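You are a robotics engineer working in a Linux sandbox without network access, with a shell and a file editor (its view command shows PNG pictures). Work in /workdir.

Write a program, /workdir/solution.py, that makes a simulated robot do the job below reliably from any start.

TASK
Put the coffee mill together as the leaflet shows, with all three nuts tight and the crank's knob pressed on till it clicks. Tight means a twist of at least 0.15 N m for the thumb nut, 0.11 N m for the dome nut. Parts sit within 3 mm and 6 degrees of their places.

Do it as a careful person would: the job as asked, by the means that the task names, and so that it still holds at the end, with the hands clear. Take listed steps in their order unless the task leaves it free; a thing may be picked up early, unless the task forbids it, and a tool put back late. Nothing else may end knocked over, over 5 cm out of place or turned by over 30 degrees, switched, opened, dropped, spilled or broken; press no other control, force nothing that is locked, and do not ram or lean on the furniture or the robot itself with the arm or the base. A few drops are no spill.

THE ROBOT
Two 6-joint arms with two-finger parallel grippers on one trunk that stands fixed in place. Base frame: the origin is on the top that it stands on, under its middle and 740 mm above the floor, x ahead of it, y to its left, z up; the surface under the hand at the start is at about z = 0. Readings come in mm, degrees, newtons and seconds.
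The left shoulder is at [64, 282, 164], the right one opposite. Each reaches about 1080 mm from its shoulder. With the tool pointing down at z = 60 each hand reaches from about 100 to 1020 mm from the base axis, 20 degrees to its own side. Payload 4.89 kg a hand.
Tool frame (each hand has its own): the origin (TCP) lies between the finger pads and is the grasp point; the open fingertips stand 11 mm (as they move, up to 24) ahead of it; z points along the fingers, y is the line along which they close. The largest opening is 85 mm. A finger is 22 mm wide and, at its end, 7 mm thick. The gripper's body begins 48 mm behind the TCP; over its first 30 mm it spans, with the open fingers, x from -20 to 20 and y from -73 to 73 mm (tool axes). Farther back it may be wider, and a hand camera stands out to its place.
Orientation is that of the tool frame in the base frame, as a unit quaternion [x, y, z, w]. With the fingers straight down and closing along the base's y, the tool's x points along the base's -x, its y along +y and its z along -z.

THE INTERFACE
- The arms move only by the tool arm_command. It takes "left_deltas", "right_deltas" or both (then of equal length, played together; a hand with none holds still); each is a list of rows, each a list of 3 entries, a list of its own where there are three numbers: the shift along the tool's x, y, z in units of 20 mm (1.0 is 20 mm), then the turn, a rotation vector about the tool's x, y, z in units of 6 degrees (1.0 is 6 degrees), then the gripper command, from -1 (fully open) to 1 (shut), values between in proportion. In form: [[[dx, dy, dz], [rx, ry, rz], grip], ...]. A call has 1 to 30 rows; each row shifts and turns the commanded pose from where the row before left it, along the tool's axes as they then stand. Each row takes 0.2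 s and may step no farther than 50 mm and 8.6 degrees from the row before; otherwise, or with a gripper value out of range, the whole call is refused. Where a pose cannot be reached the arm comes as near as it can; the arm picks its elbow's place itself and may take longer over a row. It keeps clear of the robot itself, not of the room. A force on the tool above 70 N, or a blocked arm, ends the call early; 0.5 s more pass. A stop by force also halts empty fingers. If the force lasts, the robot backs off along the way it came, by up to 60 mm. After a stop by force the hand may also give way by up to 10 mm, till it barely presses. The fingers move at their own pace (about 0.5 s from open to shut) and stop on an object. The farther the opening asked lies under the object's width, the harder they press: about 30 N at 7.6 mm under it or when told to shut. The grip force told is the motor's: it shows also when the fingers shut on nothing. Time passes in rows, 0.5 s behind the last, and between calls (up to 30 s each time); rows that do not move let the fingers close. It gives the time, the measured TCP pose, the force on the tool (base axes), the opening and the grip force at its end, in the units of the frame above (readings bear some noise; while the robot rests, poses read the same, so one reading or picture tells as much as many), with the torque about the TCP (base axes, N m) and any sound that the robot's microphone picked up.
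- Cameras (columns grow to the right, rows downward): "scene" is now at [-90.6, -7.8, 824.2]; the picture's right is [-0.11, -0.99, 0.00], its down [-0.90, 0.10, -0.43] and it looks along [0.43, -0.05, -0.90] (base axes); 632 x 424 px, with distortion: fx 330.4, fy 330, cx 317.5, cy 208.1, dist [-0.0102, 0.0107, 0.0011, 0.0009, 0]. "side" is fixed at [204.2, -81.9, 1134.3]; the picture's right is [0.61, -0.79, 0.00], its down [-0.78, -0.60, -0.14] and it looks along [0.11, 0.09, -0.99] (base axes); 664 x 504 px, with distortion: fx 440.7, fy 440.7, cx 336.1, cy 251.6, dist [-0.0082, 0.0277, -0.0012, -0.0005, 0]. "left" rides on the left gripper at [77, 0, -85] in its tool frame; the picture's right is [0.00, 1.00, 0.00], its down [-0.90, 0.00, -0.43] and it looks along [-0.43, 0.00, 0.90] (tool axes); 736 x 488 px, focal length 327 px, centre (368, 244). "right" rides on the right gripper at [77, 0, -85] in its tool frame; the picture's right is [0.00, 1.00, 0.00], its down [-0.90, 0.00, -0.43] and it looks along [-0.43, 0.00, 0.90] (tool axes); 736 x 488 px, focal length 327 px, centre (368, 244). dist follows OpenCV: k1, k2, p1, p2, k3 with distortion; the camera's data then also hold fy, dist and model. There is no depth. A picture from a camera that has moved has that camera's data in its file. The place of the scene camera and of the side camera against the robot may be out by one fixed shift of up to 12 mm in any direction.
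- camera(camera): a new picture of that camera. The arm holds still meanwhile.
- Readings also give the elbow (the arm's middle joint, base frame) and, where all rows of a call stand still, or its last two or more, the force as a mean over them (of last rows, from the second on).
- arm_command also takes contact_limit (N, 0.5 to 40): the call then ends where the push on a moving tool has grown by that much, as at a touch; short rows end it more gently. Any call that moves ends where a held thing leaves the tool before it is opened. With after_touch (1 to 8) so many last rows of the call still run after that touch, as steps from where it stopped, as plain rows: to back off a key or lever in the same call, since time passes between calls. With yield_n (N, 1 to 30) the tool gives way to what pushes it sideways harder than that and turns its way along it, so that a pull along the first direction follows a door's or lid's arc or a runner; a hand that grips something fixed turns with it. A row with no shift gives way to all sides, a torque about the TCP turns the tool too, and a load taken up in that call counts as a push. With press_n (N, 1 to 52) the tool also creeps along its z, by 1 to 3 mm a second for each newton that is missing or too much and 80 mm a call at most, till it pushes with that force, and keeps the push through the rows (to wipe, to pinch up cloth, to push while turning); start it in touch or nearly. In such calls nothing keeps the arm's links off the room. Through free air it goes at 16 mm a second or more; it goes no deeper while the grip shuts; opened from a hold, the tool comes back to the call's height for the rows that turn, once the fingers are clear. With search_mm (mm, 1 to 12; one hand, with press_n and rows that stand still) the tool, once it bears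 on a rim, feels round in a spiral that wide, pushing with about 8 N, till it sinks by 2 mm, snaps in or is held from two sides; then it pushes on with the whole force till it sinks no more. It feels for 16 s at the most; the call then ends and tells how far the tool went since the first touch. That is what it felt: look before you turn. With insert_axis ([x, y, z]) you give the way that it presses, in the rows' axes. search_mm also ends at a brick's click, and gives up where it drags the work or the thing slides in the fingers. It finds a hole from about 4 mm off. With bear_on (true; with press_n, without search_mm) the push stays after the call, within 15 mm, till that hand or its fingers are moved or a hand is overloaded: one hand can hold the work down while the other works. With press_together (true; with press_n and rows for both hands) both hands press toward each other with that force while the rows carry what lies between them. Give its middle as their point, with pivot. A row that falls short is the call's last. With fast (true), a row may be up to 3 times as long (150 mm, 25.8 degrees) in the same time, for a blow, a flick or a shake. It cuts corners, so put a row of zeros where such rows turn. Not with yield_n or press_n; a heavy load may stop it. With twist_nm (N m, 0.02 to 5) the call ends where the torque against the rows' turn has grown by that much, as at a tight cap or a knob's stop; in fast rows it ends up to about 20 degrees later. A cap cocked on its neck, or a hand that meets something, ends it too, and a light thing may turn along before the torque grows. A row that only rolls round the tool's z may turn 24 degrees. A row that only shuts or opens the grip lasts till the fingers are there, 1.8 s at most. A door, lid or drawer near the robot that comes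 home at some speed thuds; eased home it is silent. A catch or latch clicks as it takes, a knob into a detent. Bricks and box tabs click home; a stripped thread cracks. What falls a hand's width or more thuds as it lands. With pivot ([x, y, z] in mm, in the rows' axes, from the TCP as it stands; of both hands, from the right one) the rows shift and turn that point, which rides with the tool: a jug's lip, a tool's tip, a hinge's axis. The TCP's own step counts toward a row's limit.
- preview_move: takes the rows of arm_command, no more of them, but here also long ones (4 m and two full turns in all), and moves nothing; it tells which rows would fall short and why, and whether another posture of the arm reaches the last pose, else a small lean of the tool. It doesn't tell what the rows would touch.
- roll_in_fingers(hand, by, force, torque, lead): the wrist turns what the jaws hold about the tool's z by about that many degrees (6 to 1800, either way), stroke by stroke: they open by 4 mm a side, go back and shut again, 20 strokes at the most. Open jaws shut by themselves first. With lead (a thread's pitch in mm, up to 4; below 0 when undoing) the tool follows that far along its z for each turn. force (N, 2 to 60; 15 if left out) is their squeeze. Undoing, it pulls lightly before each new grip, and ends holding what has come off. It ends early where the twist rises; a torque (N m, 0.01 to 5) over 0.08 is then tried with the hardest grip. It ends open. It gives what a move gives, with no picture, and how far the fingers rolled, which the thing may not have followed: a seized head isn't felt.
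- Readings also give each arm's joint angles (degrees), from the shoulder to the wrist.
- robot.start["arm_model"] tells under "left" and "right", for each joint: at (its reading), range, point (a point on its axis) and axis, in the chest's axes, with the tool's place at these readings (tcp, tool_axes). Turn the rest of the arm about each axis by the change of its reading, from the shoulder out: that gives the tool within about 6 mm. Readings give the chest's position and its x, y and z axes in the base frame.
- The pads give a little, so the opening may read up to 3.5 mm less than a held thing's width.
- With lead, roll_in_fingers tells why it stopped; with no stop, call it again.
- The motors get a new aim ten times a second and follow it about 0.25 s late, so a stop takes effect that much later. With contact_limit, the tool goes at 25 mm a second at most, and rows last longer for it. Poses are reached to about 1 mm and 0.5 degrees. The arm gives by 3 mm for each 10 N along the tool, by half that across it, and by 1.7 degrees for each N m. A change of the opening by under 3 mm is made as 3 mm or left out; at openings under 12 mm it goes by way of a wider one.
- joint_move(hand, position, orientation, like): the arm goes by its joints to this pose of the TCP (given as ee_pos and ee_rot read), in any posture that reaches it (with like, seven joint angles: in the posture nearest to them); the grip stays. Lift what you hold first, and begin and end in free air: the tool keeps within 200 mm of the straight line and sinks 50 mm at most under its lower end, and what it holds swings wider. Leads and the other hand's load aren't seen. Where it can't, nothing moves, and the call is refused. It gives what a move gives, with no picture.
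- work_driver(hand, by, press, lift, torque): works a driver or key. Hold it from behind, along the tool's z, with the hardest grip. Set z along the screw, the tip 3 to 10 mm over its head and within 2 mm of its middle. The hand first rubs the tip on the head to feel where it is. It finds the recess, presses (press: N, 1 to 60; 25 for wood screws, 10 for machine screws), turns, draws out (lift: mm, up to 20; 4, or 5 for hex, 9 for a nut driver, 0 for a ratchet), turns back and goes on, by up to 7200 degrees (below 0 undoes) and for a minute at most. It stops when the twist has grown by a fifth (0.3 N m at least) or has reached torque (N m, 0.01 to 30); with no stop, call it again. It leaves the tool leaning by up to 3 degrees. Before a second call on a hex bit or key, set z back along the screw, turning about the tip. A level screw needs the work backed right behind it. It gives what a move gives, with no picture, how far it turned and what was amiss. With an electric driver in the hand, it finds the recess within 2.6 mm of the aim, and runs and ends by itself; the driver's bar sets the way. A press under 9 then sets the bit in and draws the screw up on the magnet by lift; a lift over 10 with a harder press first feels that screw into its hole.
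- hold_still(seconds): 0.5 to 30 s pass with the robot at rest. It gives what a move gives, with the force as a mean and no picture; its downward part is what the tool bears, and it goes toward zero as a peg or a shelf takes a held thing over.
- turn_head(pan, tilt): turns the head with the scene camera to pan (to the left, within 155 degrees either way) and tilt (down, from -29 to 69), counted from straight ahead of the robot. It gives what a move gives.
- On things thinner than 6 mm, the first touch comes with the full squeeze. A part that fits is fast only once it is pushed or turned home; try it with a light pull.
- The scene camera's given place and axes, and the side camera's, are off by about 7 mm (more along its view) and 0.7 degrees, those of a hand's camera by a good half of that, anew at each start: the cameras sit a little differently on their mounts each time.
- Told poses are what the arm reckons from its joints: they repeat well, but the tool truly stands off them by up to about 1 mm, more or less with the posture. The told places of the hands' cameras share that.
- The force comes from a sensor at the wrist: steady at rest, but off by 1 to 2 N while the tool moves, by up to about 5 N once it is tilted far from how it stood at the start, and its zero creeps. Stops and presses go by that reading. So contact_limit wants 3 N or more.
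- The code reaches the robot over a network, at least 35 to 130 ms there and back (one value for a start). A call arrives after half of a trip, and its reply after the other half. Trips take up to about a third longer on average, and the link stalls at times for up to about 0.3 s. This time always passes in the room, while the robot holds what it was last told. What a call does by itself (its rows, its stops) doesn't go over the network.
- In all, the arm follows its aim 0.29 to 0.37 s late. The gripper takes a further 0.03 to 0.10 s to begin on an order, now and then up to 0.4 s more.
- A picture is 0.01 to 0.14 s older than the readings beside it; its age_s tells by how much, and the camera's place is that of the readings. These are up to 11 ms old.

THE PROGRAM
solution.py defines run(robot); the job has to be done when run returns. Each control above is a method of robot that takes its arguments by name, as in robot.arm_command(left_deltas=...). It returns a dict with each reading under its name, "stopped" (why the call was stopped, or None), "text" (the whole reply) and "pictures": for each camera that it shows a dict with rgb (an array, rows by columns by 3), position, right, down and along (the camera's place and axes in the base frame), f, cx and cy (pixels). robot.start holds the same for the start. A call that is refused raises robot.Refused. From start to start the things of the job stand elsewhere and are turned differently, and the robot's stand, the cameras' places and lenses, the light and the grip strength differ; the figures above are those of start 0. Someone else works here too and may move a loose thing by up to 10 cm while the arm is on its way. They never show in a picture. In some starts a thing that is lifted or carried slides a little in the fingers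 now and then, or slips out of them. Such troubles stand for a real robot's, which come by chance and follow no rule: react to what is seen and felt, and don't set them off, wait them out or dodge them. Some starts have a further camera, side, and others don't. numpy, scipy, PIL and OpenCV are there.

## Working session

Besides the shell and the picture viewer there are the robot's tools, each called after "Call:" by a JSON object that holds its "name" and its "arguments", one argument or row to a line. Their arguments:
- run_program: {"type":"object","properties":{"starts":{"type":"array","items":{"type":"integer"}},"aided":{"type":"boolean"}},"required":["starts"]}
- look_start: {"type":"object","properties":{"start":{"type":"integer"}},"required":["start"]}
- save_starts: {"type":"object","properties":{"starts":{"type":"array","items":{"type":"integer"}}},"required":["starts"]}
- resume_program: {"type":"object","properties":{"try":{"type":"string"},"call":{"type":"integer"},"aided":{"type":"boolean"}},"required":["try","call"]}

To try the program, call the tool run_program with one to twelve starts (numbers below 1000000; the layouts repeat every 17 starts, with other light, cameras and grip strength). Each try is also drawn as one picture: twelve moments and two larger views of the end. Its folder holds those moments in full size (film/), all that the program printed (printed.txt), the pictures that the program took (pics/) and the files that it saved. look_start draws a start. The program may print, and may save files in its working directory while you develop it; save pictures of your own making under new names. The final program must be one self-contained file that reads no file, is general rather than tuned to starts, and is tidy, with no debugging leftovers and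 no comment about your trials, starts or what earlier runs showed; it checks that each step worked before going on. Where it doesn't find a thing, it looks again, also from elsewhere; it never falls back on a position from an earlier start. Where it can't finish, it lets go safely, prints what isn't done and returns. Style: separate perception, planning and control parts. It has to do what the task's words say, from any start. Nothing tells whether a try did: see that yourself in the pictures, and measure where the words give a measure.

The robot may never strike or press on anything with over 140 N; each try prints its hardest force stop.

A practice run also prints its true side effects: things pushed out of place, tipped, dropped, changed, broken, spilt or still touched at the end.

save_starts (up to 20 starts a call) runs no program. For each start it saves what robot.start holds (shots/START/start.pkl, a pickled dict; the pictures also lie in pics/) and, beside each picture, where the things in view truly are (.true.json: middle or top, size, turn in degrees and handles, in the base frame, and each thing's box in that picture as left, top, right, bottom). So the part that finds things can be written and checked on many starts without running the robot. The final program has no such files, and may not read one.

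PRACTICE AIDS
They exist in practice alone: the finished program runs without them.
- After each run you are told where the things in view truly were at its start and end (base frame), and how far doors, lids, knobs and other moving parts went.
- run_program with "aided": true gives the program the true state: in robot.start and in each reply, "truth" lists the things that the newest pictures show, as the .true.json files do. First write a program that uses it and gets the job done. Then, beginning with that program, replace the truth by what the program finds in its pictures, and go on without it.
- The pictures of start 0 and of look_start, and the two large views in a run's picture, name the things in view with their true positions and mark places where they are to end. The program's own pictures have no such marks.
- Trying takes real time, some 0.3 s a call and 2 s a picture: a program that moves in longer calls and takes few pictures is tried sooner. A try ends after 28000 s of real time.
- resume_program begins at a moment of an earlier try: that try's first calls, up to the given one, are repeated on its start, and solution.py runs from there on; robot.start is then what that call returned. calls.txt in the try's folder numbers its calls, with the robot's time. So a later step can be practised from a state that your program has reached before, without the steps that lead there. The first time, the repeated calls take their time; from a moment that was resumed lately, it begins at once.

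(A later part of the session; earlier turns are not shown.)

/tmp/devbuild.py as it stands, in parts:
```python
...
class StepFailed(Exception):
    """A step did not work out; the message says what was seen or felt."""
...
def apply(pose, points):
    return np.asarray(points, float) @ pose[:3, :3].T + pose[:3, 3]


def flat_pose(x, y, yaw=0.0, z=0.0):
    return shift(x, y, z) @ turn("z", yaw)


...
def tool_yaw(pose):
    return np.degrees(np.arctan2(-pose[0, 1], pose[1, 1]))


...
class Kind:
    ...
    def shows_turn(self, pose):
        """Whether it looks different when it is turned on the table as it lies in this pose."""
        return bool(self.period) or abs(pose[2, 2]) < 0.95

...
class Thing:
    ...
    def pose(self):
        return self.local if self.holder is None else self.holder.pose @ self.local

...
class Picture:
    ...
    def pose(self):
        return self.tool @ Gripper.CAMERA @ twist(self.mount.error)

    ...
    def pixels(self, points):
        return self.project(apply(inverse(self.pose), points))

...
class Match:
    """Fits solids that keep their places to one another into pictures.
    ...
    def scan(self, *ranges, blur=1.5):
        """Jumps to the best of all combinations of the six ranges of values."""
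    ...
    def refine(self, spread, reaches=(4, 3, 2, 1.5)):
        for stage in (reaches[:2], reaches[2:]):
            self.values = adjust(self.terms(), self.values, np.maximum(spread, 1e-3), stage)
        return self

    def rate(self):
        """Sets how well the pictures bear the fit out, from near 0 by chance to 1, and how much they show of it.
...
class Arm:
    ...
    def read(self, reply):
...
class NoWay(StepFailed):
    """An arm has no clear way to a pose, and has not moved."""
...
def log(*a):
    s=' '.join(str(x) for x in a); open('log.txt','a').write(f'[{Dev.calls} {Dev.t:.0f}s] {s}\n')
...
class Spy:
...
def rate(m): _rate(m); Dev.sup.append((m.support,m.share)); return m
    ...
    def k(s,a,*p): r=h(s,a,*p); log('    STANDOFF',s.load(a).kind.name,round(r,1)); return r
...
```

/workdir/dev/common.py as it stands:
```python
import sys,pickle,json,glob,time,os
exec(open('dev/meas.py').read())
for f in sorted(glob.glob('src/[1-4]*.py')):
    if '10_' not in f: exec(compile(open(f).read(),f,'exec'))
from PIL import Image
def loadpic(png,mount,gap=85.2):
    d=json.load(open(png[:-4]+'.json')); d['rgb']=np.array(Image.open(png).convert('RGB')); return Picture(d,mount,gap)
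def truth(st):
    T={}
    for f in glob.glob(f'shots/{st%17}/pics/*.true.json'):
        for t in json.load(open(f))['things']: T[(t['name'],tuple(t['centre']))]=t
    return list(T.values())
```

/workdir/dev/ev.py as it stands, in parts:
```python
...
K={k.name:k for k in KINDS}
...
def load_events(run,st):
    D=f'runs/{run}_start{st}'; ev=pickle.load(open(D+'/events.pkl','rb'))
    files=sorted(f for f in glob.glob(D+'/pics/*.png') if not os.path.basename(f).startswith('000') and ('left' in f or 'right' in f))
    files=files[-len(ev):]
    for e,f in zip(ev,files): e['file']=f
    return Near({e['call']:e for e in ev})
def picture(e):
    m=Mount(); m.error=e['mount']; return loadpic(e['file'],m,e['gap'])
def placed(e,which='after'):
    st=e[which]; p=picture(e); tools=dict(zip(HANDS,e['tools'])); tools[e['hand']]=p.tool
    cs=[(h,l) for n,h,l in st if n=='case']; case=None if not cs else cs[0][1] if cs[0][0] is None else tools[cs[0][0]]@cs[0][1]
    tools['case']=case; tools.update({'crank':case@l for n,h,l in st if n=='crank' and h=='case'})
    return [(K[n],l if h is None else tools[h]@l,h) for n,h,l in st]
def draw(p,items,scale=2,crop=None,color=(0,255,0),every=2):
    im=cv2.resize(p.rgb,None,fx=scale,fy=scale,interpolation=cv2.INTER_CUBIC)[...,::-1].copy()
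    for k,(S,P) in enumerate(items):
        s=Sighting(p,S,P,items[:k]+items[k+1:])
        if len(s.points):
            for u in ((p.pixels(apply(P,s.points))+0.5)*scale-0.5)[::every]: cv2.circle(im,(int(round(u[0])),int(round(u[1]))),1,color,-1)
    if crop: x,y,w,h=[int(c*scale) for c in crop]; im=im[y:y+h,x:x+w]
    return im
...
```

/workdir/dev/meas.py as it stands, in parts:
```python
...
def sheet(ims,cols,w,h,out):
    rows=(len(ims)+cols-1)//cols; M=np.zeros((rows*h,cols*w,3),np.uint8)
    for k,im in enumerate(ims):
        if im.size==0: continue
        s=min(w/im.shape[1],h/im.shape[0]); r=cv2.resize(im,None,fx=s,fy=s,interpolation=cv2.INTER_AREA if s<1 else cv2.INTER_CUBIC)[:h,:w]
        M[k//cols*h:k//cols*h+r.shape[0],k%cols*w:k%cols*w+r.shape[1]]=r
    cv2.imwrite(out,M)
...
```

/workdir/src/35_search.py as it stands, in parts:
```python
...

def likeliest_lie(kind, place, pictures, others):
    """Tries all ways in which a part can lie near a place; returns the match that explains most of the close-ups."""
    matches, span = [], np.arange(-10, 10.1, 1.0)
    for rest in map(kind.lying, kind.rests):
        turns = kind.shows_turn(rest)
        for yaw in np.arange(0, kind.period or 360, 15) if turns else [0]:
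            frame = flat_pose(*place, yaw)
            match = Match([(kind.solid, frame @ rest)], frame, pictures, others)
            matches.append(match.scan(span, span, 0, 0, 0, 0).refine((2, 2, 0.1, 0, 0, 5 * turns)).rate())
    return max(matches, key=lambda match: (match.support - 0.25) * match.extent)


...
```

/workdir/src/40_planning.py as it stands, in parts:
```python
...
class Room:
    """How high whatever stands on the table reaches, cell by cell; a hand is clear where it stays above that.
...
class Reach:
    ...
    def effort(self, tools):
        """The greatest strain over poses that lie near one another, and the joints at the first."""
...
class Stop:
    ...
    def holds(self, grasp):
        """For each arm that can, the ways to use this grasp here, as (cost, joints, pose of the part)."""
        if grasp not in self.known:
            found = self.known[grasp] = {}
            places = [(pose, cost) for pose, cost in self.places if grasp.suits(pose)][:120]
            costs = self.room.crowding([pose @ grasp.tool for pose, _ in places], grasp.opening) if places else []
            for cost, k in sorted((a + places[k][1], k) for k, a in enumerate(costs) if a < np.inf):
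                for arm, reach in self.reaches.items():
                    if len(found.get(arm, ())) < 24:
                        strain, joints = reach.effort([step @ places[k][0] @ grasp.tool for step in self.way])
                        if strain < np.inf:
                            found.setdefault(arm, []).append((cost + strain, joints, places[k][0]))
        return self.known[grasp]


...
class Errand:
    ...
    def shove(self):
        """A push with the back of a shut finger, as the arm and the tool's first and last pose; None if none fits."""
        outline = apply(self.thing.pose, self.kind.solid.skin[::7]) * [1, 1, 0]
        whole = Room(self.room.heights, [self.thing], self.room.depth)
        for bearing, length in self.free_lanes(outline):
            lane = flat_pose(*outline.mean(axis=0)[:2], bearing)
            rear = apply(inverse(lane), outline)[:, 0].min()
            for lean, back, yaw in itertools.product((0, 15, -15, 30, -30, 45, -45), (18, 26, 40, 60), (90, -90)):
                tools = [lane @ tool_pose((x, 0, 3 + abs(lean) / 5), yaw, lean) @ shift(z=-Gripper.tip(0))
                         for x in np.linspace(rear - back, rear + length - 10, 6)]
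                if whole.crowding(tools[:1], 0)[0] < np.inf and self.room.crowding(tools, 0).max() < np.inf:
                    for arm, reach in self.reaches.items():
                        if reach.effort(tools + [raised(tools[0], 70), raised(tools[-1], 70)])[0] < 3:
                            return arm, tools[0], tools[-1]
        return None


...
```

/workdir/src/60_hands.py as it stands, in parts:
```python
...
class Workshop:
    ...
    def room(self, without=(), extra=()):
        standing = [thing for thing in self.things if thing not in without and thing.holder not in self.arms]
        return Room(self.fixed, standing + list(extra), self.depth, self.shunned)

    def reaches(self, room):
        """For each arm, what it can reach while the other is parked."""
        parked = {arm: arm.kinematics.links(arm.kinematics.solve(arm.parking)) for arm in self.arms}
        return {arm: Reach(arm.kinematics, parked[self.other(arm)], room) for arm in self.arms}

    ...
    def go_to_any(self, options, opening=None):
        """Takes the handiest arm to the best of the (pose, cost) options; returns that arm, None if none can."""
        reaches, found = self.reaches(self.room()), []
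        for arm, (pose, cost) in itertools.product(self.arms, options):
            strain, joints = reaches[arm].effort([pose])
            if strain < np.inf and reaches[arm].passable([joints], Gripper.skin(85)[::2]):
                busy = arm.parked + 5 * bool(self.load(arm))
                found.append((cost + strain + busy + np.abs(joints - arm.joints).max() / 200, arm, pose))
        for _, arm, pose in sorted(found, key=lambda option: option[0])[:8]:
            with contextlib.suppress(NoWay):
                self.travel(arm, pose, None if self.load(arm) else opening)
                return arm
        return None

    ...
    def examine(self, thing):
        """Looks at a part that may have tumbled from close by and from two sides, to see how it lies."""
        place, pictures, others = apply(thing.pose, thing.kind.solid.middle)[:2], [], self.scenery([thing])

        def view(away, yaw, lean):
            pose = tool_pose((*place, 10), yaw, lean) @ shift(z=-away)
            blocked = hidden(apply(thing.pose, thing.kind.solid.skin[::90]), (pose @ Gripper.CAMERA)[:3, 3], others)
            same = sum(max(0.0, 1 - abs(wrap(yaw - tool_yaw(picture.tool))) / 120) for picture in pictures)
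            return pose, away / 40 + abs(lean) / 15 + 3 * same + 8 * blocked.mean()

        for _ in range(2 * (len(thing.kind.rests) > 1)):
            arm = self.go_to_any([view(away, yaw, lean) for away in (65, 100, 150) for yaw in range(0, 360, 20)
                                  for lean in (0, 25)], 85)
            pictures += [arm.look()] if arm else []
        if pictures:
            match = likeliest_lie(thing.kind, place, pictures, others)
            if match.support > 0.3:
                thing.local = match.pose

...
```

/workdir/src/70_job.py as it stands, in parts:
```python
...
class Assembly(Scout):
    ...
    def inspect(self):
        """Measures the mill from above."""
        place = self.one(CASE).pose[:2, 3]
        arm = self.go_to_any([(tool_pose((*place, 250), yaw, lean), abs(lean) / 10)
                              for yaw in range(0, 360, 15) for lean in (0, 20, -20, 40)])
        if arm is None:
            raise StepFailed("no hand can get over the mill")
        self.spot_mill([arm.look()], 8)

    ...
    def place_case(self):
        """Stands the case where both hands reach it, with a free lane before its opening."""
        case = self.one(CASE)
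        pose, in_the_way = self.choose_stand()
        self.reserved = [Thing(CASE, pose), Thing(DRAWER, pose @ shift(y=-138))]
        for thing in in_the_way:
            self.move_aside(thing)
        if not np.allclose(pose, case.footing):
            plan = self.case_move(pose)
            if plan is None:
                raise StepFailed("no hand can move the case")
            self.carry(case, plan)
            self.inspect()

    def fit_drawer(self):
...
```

View /workdir/v/e.png

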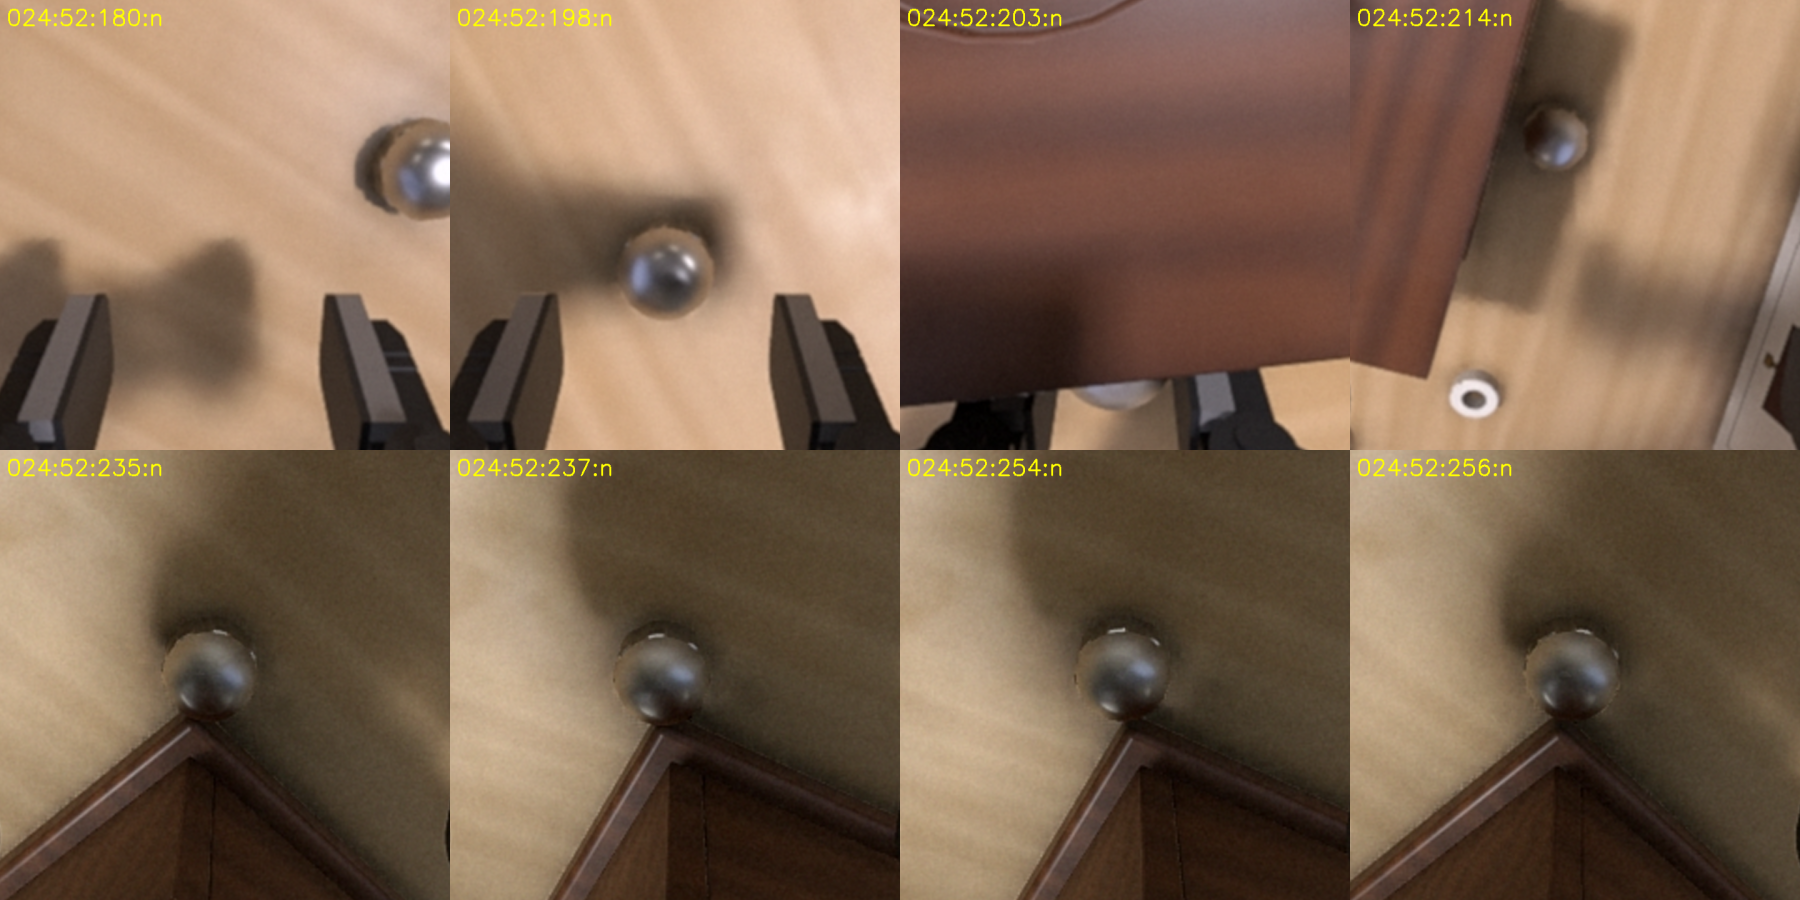

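```bash
cd /workdir; cat > dev/lie.py <<'EOF'
import sys
args=sys.argv[1:]; __name__='m'
exec(open('dev/ev.py').read())
def table(run,st,calls,name):
    E=load_events(run,st); es=[E[c] for c in calls]; pics=[picture(e) for e in es]
    items=placed(es[0],'before'); kind=K[name]
    me=[P for k,P,h in items if k is kind][0]; others=[(k.solid,P) for k,P,h in items if k is not kind]
    place=apply(me,kind.solid.middle)[:2]; span=np.arange(-10,10.1,1.0); out=[]
    for rest in map(kind.lying,kind.rests):
        turns=kind.shows_turn(rest); ms=[]
        for yaw in np.arange(0,kind.period or 360,15) if turns else [0]:
            frame=flat_pose(*place,yaw); m=Match([(kind.solid,frame@rest)],frame,pics,others)
            ms.append(m.scan(span,span,0,0,0,0).refine((2,2,0.1,0,0,5*turns)).rate())
        m=max(ms,key=lambda m:(m.support-0.25)*m.extent); out.append(m)
    print(run,st,calls,name,'prior up %.2f'%me[2,2],' | '.join('%.2f/%.2f*%d=%.0f'%(m.support,m.merit,m.extent,(m.support-.25)*m.extent) for m in out))
    return pics,out,kind,others
if args:
    ims=[]
    for a in args:
        run,st,c1,c2,name=a.split(':'); pics,out,kind,others=table(run,st,[int(c1),int(c2)],name)
        for p in pics:
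            for m in out[:2]:
                u=p.pixels(apply(m.pose,kind.solid.middle)); ims.append(draw(p,[(kind.solid,m.pose)],5,(max(0,u[0]-45),max(0,u[1]-45),90,90)))
    sheet(ims,4,450,450,'v/e.png')
EOF
python3 dev/lie.py "024:52:192:194:dome nut" "024:52:214:216:dome nut" "024:52:235:237:dome nut" "024:52:254:256:dome nut"; grep -A6 "FIND dome" runs/024_start5[67]/log.txt runs/024_start33/log.txt | grep -E "FIND dome|camera" | cut -c1-140 | head -40
```

```text
024 52 [192, 194] dome nut prior up 1.00 0.81/0.80*216=121 | 0.54/0.54*217=63 | 0.43/0.45*293=53 | 0.44/0.44*378=72 | 0.42/0.42*386=65
024 52 [214, 216] dome nut prior up 1.00 0.54/0.53*186=55 | 0.46/0.38*343=72 | 0.52/0.30*339=91 | 0.46/0.47*365=75 | 0.33/0.35*337=28
024 52 [235, 237] dome nut prior up 1.00 0.39/0.40*217=31 | 0.43/0.44*212=39 | 0.34/0.29*345=32 | 0.35/0.35*378=37 | 0.30/0.30*389=21
024 52 [254, 256] dome nut prior up 1.00 0.39/0.42*219=30 | 0.41/0.41*223=36 | 0.35/0.30*350=34 | 0.34/0.34*378=33 | 0.29/0.29*389=15
runs/024_start56/log.txt:[40 108s]     FIND dome nut (223 -161 -0) yaw 0 up 1.0 (0.78) next 0.44 30
runs/024_start56/log.txt-[43 148s] camera right
runs/024_start56/log.txt:[197 478s]     FIND dome nut (295 79 -0) yaw 0 up 1.0 (0.70) next 0.22 25
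runs/024_start56/log.txt-[199 484s] camera right
runs/024_start56/log.txt-[201 489s] camera right
runs/024_start56/log.txt-[203 495s] camera right
runs/024_start56/log.txt:[216 524s]     FIND dome nut (345 103 -0) yaw -0 up 1.0 (0.58) next 0.24 48
runs/024_start56/log.txt-[218 531s] camera left
runs/024_start56/log.txt-[220 537s] camera left
runs/024_start56/log.txt-[222 542s] camera left
runs/024_start57/log.txt:[40 105s]     FIND dome nut (278 -128 -0) yaw 0 up 1.0 (0.80) next 0.39 30
runs/024_start57/log.txt-[43 141s] camera left
runs/024_start57/log.txt:[171 419s]     FIND dome nut (397 104 -0) yaw -0 up 1.0 (0.66) next 0.42 44
runs/024_start57/log.txt-[173 426s] camera right
runs/024_start57/log.txt-[175 428s] camera right
runs/024_start57/log.txt-[177 434s] camera right
runs/024_start57/log.txt:[183 444s]     FIND dome nut (539 183 15) yaw -152 up -0.3 (0.43) next 0.59 93
runs/024_start57/log.txt-[185 453s] camera right
runs/024_start57/log.txt-[187 457s] camera right
runs/024_start57/log.txt-[189 462s] camera right
runs/024_start57/log.txt:[195 476s]     FIND dome nut (398 104 0) yaw -0 up 1.0 (0.79) next 0.42 54
runs/024_start57/log.txt-[197 482s] camera right
runs/024_start57/log.txt-[199 488s] camera right
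runs/024_start57/log.txt-[201 493s] camera right
runs/024_start33/log.txt:[40 107s]     FIND dome nut (179 -236 -0) yaw 0 up 1.0 (0.75) next 0.36 30
runs/024_start33/log.txt-[43 143s] camera left
runs/024_start33/log.txt:[197 492s]     FIND dome nut (169 -20 -0) yaw -0 up 1.0 (0.80) next 0.32 28
runs/024_start33/log.txt-[199 498s] camera right
runs/024_start33/log.txt-[201 503s] camera right
runs/024_start33/log.txt-[203 509s] camera right
runs/024_start33/log.txt:[217 545s]     FIND dome nut (186 94 -0) yaw 0 up 1.0 (0.74) next 0.36 30
runs/024_start33/log.txt-[219 550s] camera left
runs/024_start33/log.txt-[221 557s] camera left
runs/024_start33/log.txt-[223 563s] camera left
```

View /workdir/v/e.png

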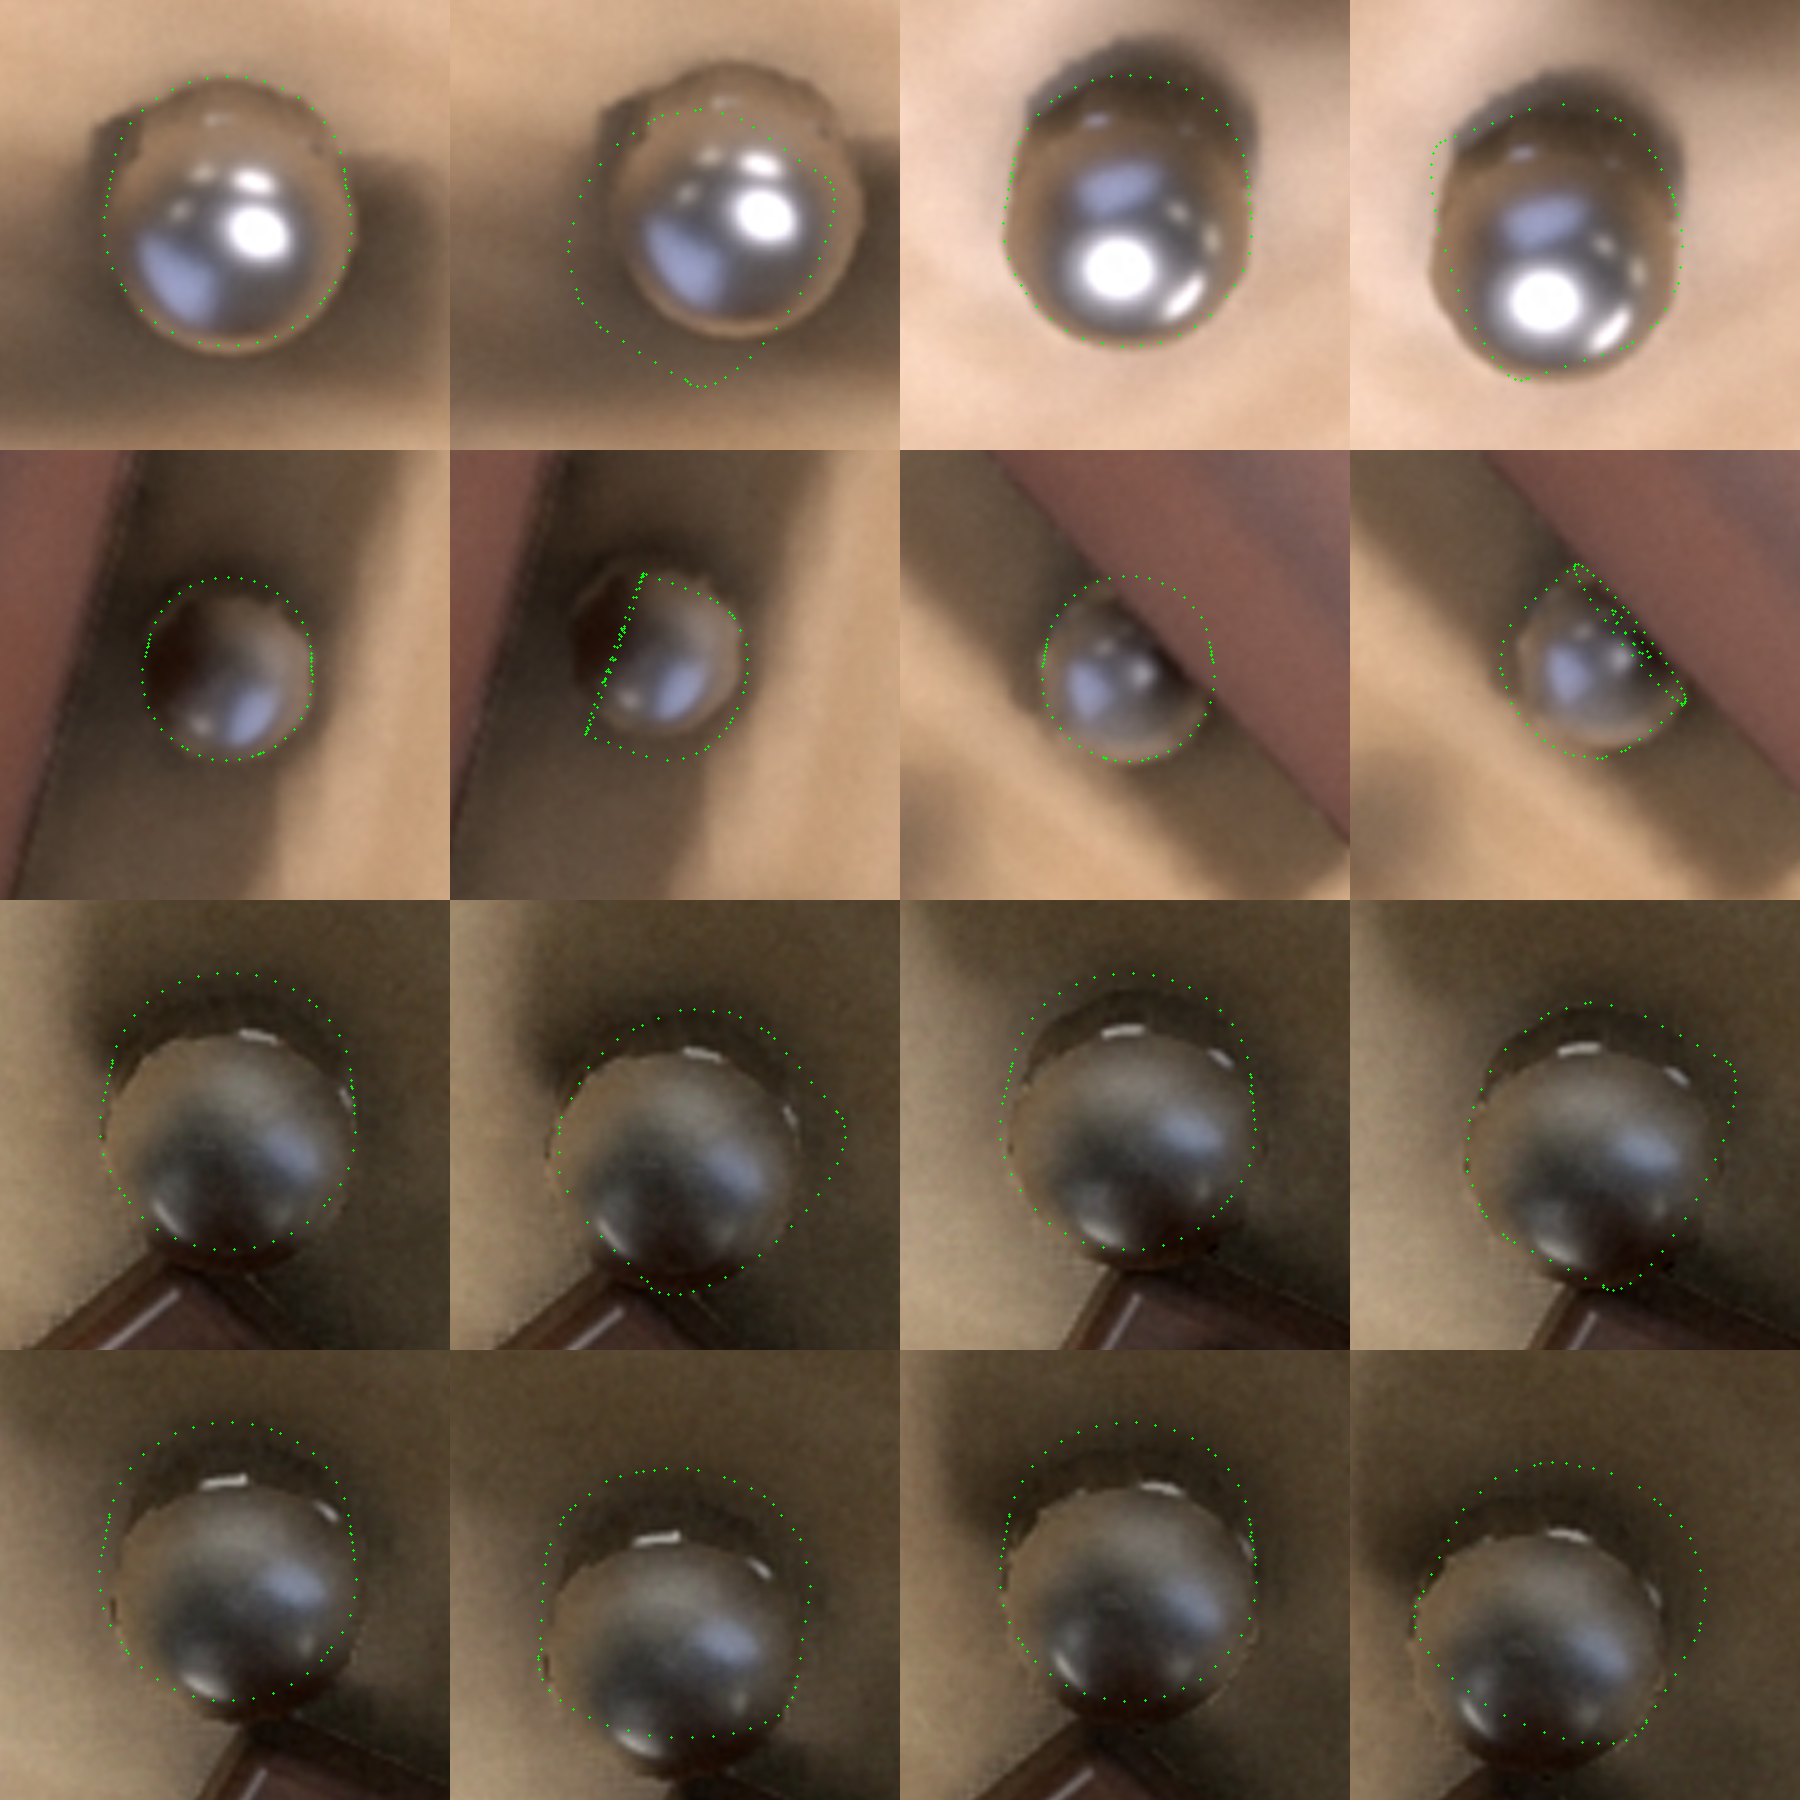

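```bash
cd /workdir; python3 - <<'EOF'
import re
def sub(f,a,b):
    s=open(f).read(); assert s.count(a)==1,(f,a,s.count(a)); open(f,'w').write(s.replace(a,b))
sub('src/35_search.py','''def likeliest_lie(kind, place, pictures, others):
    """Tries all ways in which a part can lie near a place; returns the match that explains most of the close-ups."""
    matches, span = [], np.arange(-10, 10.1, 1.0)
''','''def likeliest_lie(kind, pose, pictures, others):
    """Tries all ways in which a part can lie near `pose`; returns the match that explains most of the close-ups.

    In doubt, the part is taken to be tilted as in that pose.
    """
    def explained(match):
        return (match.support - 0.25 + 0.1 * (abs(match.pose[2, 2] - pose[2, 2]) < 0.1)) * match.extent

    matches, place, span = [], apply(pose, kind.solid.middle)[:2], np.arange(-10, 10.1, 1.0)
''')
sub('src/35_search.py','return max(matches, key=lambda match: (match.support - 0.25) * match.extent)','return max(matches, key=explained)')
sub('src/60_hands.py','likeliest_lie(thing.kind, place, pictures, others)','likeliest_lie(thing.kind, thing.pose, pictures, others)')
sub('src/40_planning.py','''        whole = Room(self.room.heights, [self.thing], self.room.depth)
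''','''        whole = Room(self.room.heights, [self.thing], self.room.depth)
        nearer_first = sorted(self.reaches.items(), key=lambda pair: pair[1].kinematics.side * self.thing.pose[1, 3])
''')
sub('src/40_planning.py','''                    for arm, reach in self.reaches.items():
                        if reach.effort(tools +''','''                    for arm, reach in nearer_first:
                        if reach.effort(tools +''')
EOF
grep -n "likeliest_lie" -r src dev/*.py | cut -c1-160
cat > dev/lie2.py <<'EOF'
import sys
__name__='m'
exec(open('dev/ev.py').read())
import re
for st in (52,56,57,33):
    L=open(f'runs/024_start{st}/log.txt').read().split('\n'); E=load_events('024',st)
    for i,l in enumerate(L):
        m=re.match(r'\[(\d+) \d+s\]\s+FIND (.*?) \(',l)
        if m and int(m[1])>60:
            calls=[int(re.match(r'\[(\d+)',x)[1]) for x in L[i+1:i+14] if 'camera' in x][:2]
            es=[E[c] for c in calls]; pics=[picture(e) for e in es]; items=placed(es[0],'before'); kind=K[m[2]]
            me=[P for k,P,h in items if k is kind][0]; others=[(k.solid,P) for k,P,h in items if k is not kind]
            r=likeliest_lie(kind,me,pics,others); print(st,calls,m[2],'prior %.2f -> %.2f sup %.2f'%(me[2,2],r.pose[2,2],r.support),flush=True)
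EOF
python3 dev/lie2.py; cat /tmp/mc0.txt /tmp/mc1.txt | wc -l; grep -hv " ok " /tmp/mc0.txt /tmp/mc1.txt
```

```text
src/60_hands.py:149:            match = likeliest_lie(thing.kind, thing.pose, pictures, others)
src/35_search.py:101:def likeliest_lie(kind, pose, pictures, others):
dev/fake.py:81:likeliest_lie=lambda kind,place,*a:type("M",(),dict(support=0))
52 [89, 91] bush prior 1.00 -> 1.00 sup 0.85
52 [107, 109] bush prior 1.00 -> 1.00 sup 0.82
52 [131, 133] knob prior 0.18 -> 0.18 sup 0.66
52 [153, 155] knob prior 0.18 -> 0.18 sup 0.66
52 [192, 194] dome nut prior 1.00 -> 1.00 sup 0.81
52 [214, 216] dome nut prior 1.00 -> -0.28 sup 0.52
52 [235, 237] dome nut prior 1.00 -> 1.00 sup 0.39
52 [254, 256] dome nut prior 1.00 -> 1.00 sup 0.39
52 [281, 283] crank prior 1.00 -> 1.00 sup 0.35
52 [299, 301] crank prior 1.00 -> 1.00 sup 0.42
56 [105, 107] bush prior 1.00 -> 1.00 sup 0.85
56 [123, 125] bush prior 1.00 -> 1.00 sup 0.89
56 [145, 147] knob prior 0.18 -> 0.18 sup 0.63
56 [162, 164] knob prior 0.18 -> 0.18 sup 0.68
56 [199, 201] dome nut prior 1.00 -> 1.00 sup 0.64
56 [218, 220] dome nut prior 1.00 -> 1.00 sup 0.52
56 [240, 242] crank prior 1.00 -> 1.00 sup 0.81
56 [257, 259] crank prior 1.00 -> 1.00 sup 0.80
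57 [81, 83] bush prior 1.00 -> 1.00 sup 0.81
57 [93, 95] bush prior 1.00 -> 1.00 sup 0.84
57 [115, 117] knob prior 0.18 -> 0.18 sup 0.71
57 [136, 138] knob prior 0.18 -> 0.18 sup 0.72
57 [173, 175] dome nut prior 1.00 -> -0.78 sup 0.53
57 [185, 187] dome nut prior -0.28 -> -0.28 sup 0.24
57 [197, 199] dome nut prior 1.00 -> 1.00 sup 0.43
57 [219, 221] crank prior 1.00 -> 1.00 sup 0.38
57 [237, 239] crank prior 1.00 -> 1.00 sup 0.40
33 [102, 104] bush prior 1.00 -> 1.00 sup 0.81
33 [121, 123] bush prior 1.00 -> 1.00 sup 0.90
33 [143, 145] knob prior 0.18 -> 0.18 sup 0.69
33 [160, 162] knob prior 0.18 -> 0.18 sup 0.68
33 [199, 201] dome nut prior 1.00 -> 1.00 sup 0.81
33 [219, 221] dome nut prior 1.00 -> 1.00 sup 0.64
33 [242, 244] crank prior 1.00 -> 1.00 sup 0.41
33 [260, 262] crank prior 1.00 -> 1.00 sup 0.79
31
168 15 : the left arm has no clear way to [ 144. -188.  123.]. Not done: check that the drawer is shut. retries 15 99
187 0 : no hand can get over the mill. Not done: press on the knob retries 20 184
```

```bash
cd /workdir; python3 - <<'EOF'
def sub(f,a,b):
    s=open(f).read(); assert s.count(a)==1,(f,a,s.count(a)); open(f,'w').write(s.replace(a,b))
sub('src/35_search.py','''            frame = flat_pose(*place, yaw)
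            match = Match([(kind.solid, frame @ rest)]''','''            frame = flat_pose(*place, tool_yaw(pose) + yaw)
            match = Match([(kind.solid, frame @ rest)]''')
EOF
python3 dev/lie2.py | grep -v bush; tail -30 /tmp/mc/187/log.txt | cut -c1-200; grep -E "MOVED|DROPPED" /tmp/mc/187/log.txt | cut -c1-120
```

```text
52 [131, 133] knob prior 0.18 -> 0.18 sup 0.66
52 [153, 155] knob prior 0.18 -> 0.18 sup 0.66
52 [192, 194] dome nut prior 1.00 -> 1.00 sup 0.81
52 [214, 216] dome nut prior 1.00 -> -0.28 sup 0.52
52 [235, 237] dome nut prior 1.00 -> 1.00 sup 0.39
52 [254, 256] dome nut prior 1.00 -> 1.00 sup 0.39
52 [281, 283] crank prior 1.00 -> 1.00 sup 0.73
52 [299, 301] crank prior 1.00 -> 1.00 sup 0.82
56 [145, 147] knob prior 0.18 -> 0.18 sup 0.63
56 [162, 164] knob prior 0.18 -> 0.18 sup 0.68
56 [199, 201] dome nut prior 1.00 -> 1.00 sup 0.64
56 [218, 220] dome nut prior 1.00 -> 1.00 sup 0.52
56 [240, 242] crank prior 1.00 -> 1.00 sup 0.82
56 [257, 259] crank prior 1.00 -> 1.00 sup 0.80
57 [115, 117] knob prior 0.18 -> 0.18 sup 0.71
57 [136, 138] knob prior 0.18 -> 0.18 sup 0.72
57 [173, 175] dome nut prior 1.00 -> -0.78 sup 0.53
57 [185, 187] dome nut prior -0.28 -> 0.03 sup 0.40
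57 [197, 199] dome nut prior 1.00 -> 1.00 sup 0.43
57 [219, 221] crank prior 1.00 -> 1.00 sup 0.82
57 [237, 239] crank prior 1.00 -> 1.00 sup 0.74
33 [143, 145] knob prior 0.18 -> 0.18 sup 0.69
33 [160, 162] knob prior 0.18 -> 0.18 sup 0.68
33 [199, 201] dome nut prior 1.00 -> 1.00 sup 0.81
33 [219, 221] dome nut prior 1.00 -> 1.00 sup 0.64
33 [242, 244] crank prior 1.00 -> 1.00 sup 0.78
33 [260, 262] crank prior 1.00 -> 1.00 sup 0.79
[447 1061s] arm_ r 21  pos (420.0 -460.0 380.0) F (0.0 0.0 -3183.6) M (0.00 0.00 0.00) gap 85.0 | 
[448 1068s] arm_ l 30  pos (322.5 -200.9 77.3) F (0.0 0.0 -3203.9) M (0.00 0.00 0.00) gap 49.599999999999994 | 
[449 1069s] arm_ l 2  pos (322.5 -200.9 77.3) F (0.0 0.0 -3207.3) M (0.00 0.00 0.00) gap 49.599999999999994 | 
[450 1069s] camera left
[451 1073s] arm_ l 12 {'contact_limit': 8.0} pos (322.5 -200.9 26.3) F (0.0 0.0 -3218.7) M (0.00 0.00 0.00) gap 49.599999999999994 | 
[452 1074s] arm_ l 1  pos (322.5 -200.9 26.3) F (0.0 0.0 -3221.6) M (0.00 0.00 0.00) gap 31.6 | 
[452 1074s] TROUBLE the left arm has no clear way to [ 339. -202.   62.]
[452 1074s] RECOVER
[452 1074s] TROUBLE in recovery no hand can get over the mill
[452 1074s] RECOVER
[452 1074s] TROUBLE in recovery no hand can get over the mill
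[452 1074s] RECOVER
[452 1074s] TROUBLE in recovery no hand can get over the mill
[452 1074s] RECOVER
[452 1074s] TROUBLE in recovery no hand can get over the mill
[452 1074s] RECOVER
[452 1074s] TROUBLE in recovery no hand can get over the mill
[452 1074s] RECOVER
[452 1074s] TROUBLE in recovery no hand can get over the mill
[452 1074s] RECOVER
[452 1074s] TROUBLE in recovery no hand can get over the mill
[452 1074s] RECOVER
[452 1074s] TROUBLE in recovery no hand can get over the mill
[452 1074s] RECOVER
[452 1074s] TROUBLE in recovery no hand can get over the mill
[453 1080s] arm_ l 28  pos (328.1 -208.3 62.1) F (0.0 0.0 -3240.6) M (0.00 0.00 0.00) gap 31.6 | 
[454 1080s] camera left
[455 1083s] arm_ l 7 {'contact_limit': 4.0} pos (328.1 -208.3 32.1) F (0.0 0.0 -3249.0) M (0.00 0.00 0.00) gap 31.6 | 
[456 1084s] arm_ l 1  pos (328.1 -208.3 32.1) F (0.0 0.0 -3251.9) M (0.00 0.00 0.00) gap 49.599999999999994 | 
[457 1090s] arm_ l 27  pos (420.0 460.0 380.0) F (0.0 0.0 -3270.3) M (0.00 0.00 0.00) gap 49.599999999999994 | 
[86 201s] MOVED burr shaft (297 -290 0)
[111 252s] MOVED ring burr (203 -484 0)
[131 306s] DROPPED ring burr (277 -159 0) up 1.00
[266 630s] DROPPED crank (178 73 12) up 0.00
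[438 1042s] MOVED case (287 -56 0)
```

```bash
cd /workdir; python3 - <<'EOF'
def sub(f,a,b):
    s=open(f).read(); assert s.count(a)==1,(f,a,s.count(a)); open(f,'w').write(s.replace(a,b))
sub('src/70_job.py','raise StepFailed("no hand can get over the mill")','raise NoWay("no hand can get over the mill")')
sub('src/70_job.py','''            self.inspect()
            for arm in filter(self.load, self.arms):''','''            with contextlib.suppress(NoWay):
                self.inspect()
            for arm in filter(self.load, self.arms):''')
EOF
cat dev/replan.py | head -40; ls /tmp/mc/187; sed -n '/^\[438/,/^\[448/p' /tmp/mc/187/log.txt | cut -c1-200; nproc
```

```text
# replan.py kindprefix run:start:call -> runs stage() on the fake robot from the believed state after that look
import sys; __name__='m'
exec(open('/workdir/dev/fake.py').read())
def shop_at(run,st,call):
    D=f'/workdir/runs/{run}_start{st}'; ev=pickle.load(open(D+'/events.pkl','rb')); e=min(ev,key=lambda e:abs(e['call']-int(call)))
    d=pickle.load(open(D+'/ck_parts.pkl','rb')); r=Fake(int(st)%17); r.start.update(d['model']); r.kin={h:Kinematics(r.start,h) for h in HANDS}
    for h,t in zip(HANDS,e['tools']): r.pose[h]=t
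    r.start.update(r.reply()); s=Assembly(r); restore_things(s,e['after']); s.fixed=cv2.imdecode(d['fixed'],-1).astype(np.float32); s.depth=d['depth']
    for a,(aim,o,m,pk) in zip(s.arms,d['arms']): a.parking=pk
    def grip(s,arm,thing,grasp,*a): r.next=grasp.width; return _grip(s,arm,thing,grasp,*a)
    def jaws(a,o):
        if o==0: r.width[a.hand]=r.next
        return _jaws(a,o)
    Arm.jaws=jaws; Workshop.grip=grip; Workshop.spot=lambda *a,**k:True
    return s,e
if sys.argv[0].endswith('replan.py'):
    os.makedirs('/tmp/fk3',exist_ok=True); os.chdir('/tmp/fk3')
    for a in sys.argv[1:]:
        open('log.txt','w'); pre,*a=a.split(':'); s,e=shop_at(*a); kind=[k for k in KINDS if k.name.startswith(pre)][0]
        t=min((t for t in s.things if t.kind is kind),key=lambda t:t.pose[2,2]); t0=time.time()
        print('==',kind.name,a,t.pose[:3,3].round(),'up %.2f'%t.pose[2,2],'reach',s.errand(t).within_reach())
        try: s.stage(t,SEATS[kind].grasps,[(p,0.0) for p in spun(shift(330,0,200))],[(0,0,20)]); print('ok')
        except StepFailed as x: print('FAILED',x)
        print(''.join(l[:150]+'\n'*(len(l)>150) for l in open('log.txt') if 'TAKE' in l or 'DRAG' in l),'t %.0f'%(time.time()-t0))
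events.pkl
log.txt
printed.txt
[438 1042s] camera right
[438 1042s] MOVED case (287 -56 0)
[438 1042s] TROUBLE the case is no longer in its place
[438 1042s] RECOVER
[439 1045s] arm_ r 10  pos (290.0 -40.0 230.0) F (0.0 0.0 -3135.6) M (0.00 0.00 0.00) gap 85.0 | 
[440 1045s] camera right
[441 1048s] arm_ r 9  pos (400.0 20.0 230.0) F (0.0 0.0 -3145.2) M (0.00 0.00 0.00) gap 85.0 | 
[442 1048s] camera right
[443 1052s] arm_ r 9  pos (290.0 80.0 230.0) F (0.0 0.0 -3154.8) M (0.00 0.00 0.00) gap 85.0 | 
[444 1052s] camera right
[445 1056s] arm_ r 13  pos (287.4 -56.3 250.0) F (0.0 0.0 -3166.8) M (0.00 0.00 0.00) gap 85.0 | 
[446 1056s] camera right
[446 1056s] TAKE knob left cost 4.2 lean 24 touch 15.0 yaw -96>165 from (326 -166 11) to (330 -200 0) cpu 824
[447 1061s] arm_ r 21  pos (420.0 -460.0 380.0) F (0.0 0.0 -3183.6) M (0.00 0.00 0.00) gap 85.0 | 
[448 1068s] arm_ l 30  pos (322.5 -200.9 77.3) F (0.0 0.0 -3203.9) M (0.00 0.00 0.00) gap 49.599999999999994 | 
2
```

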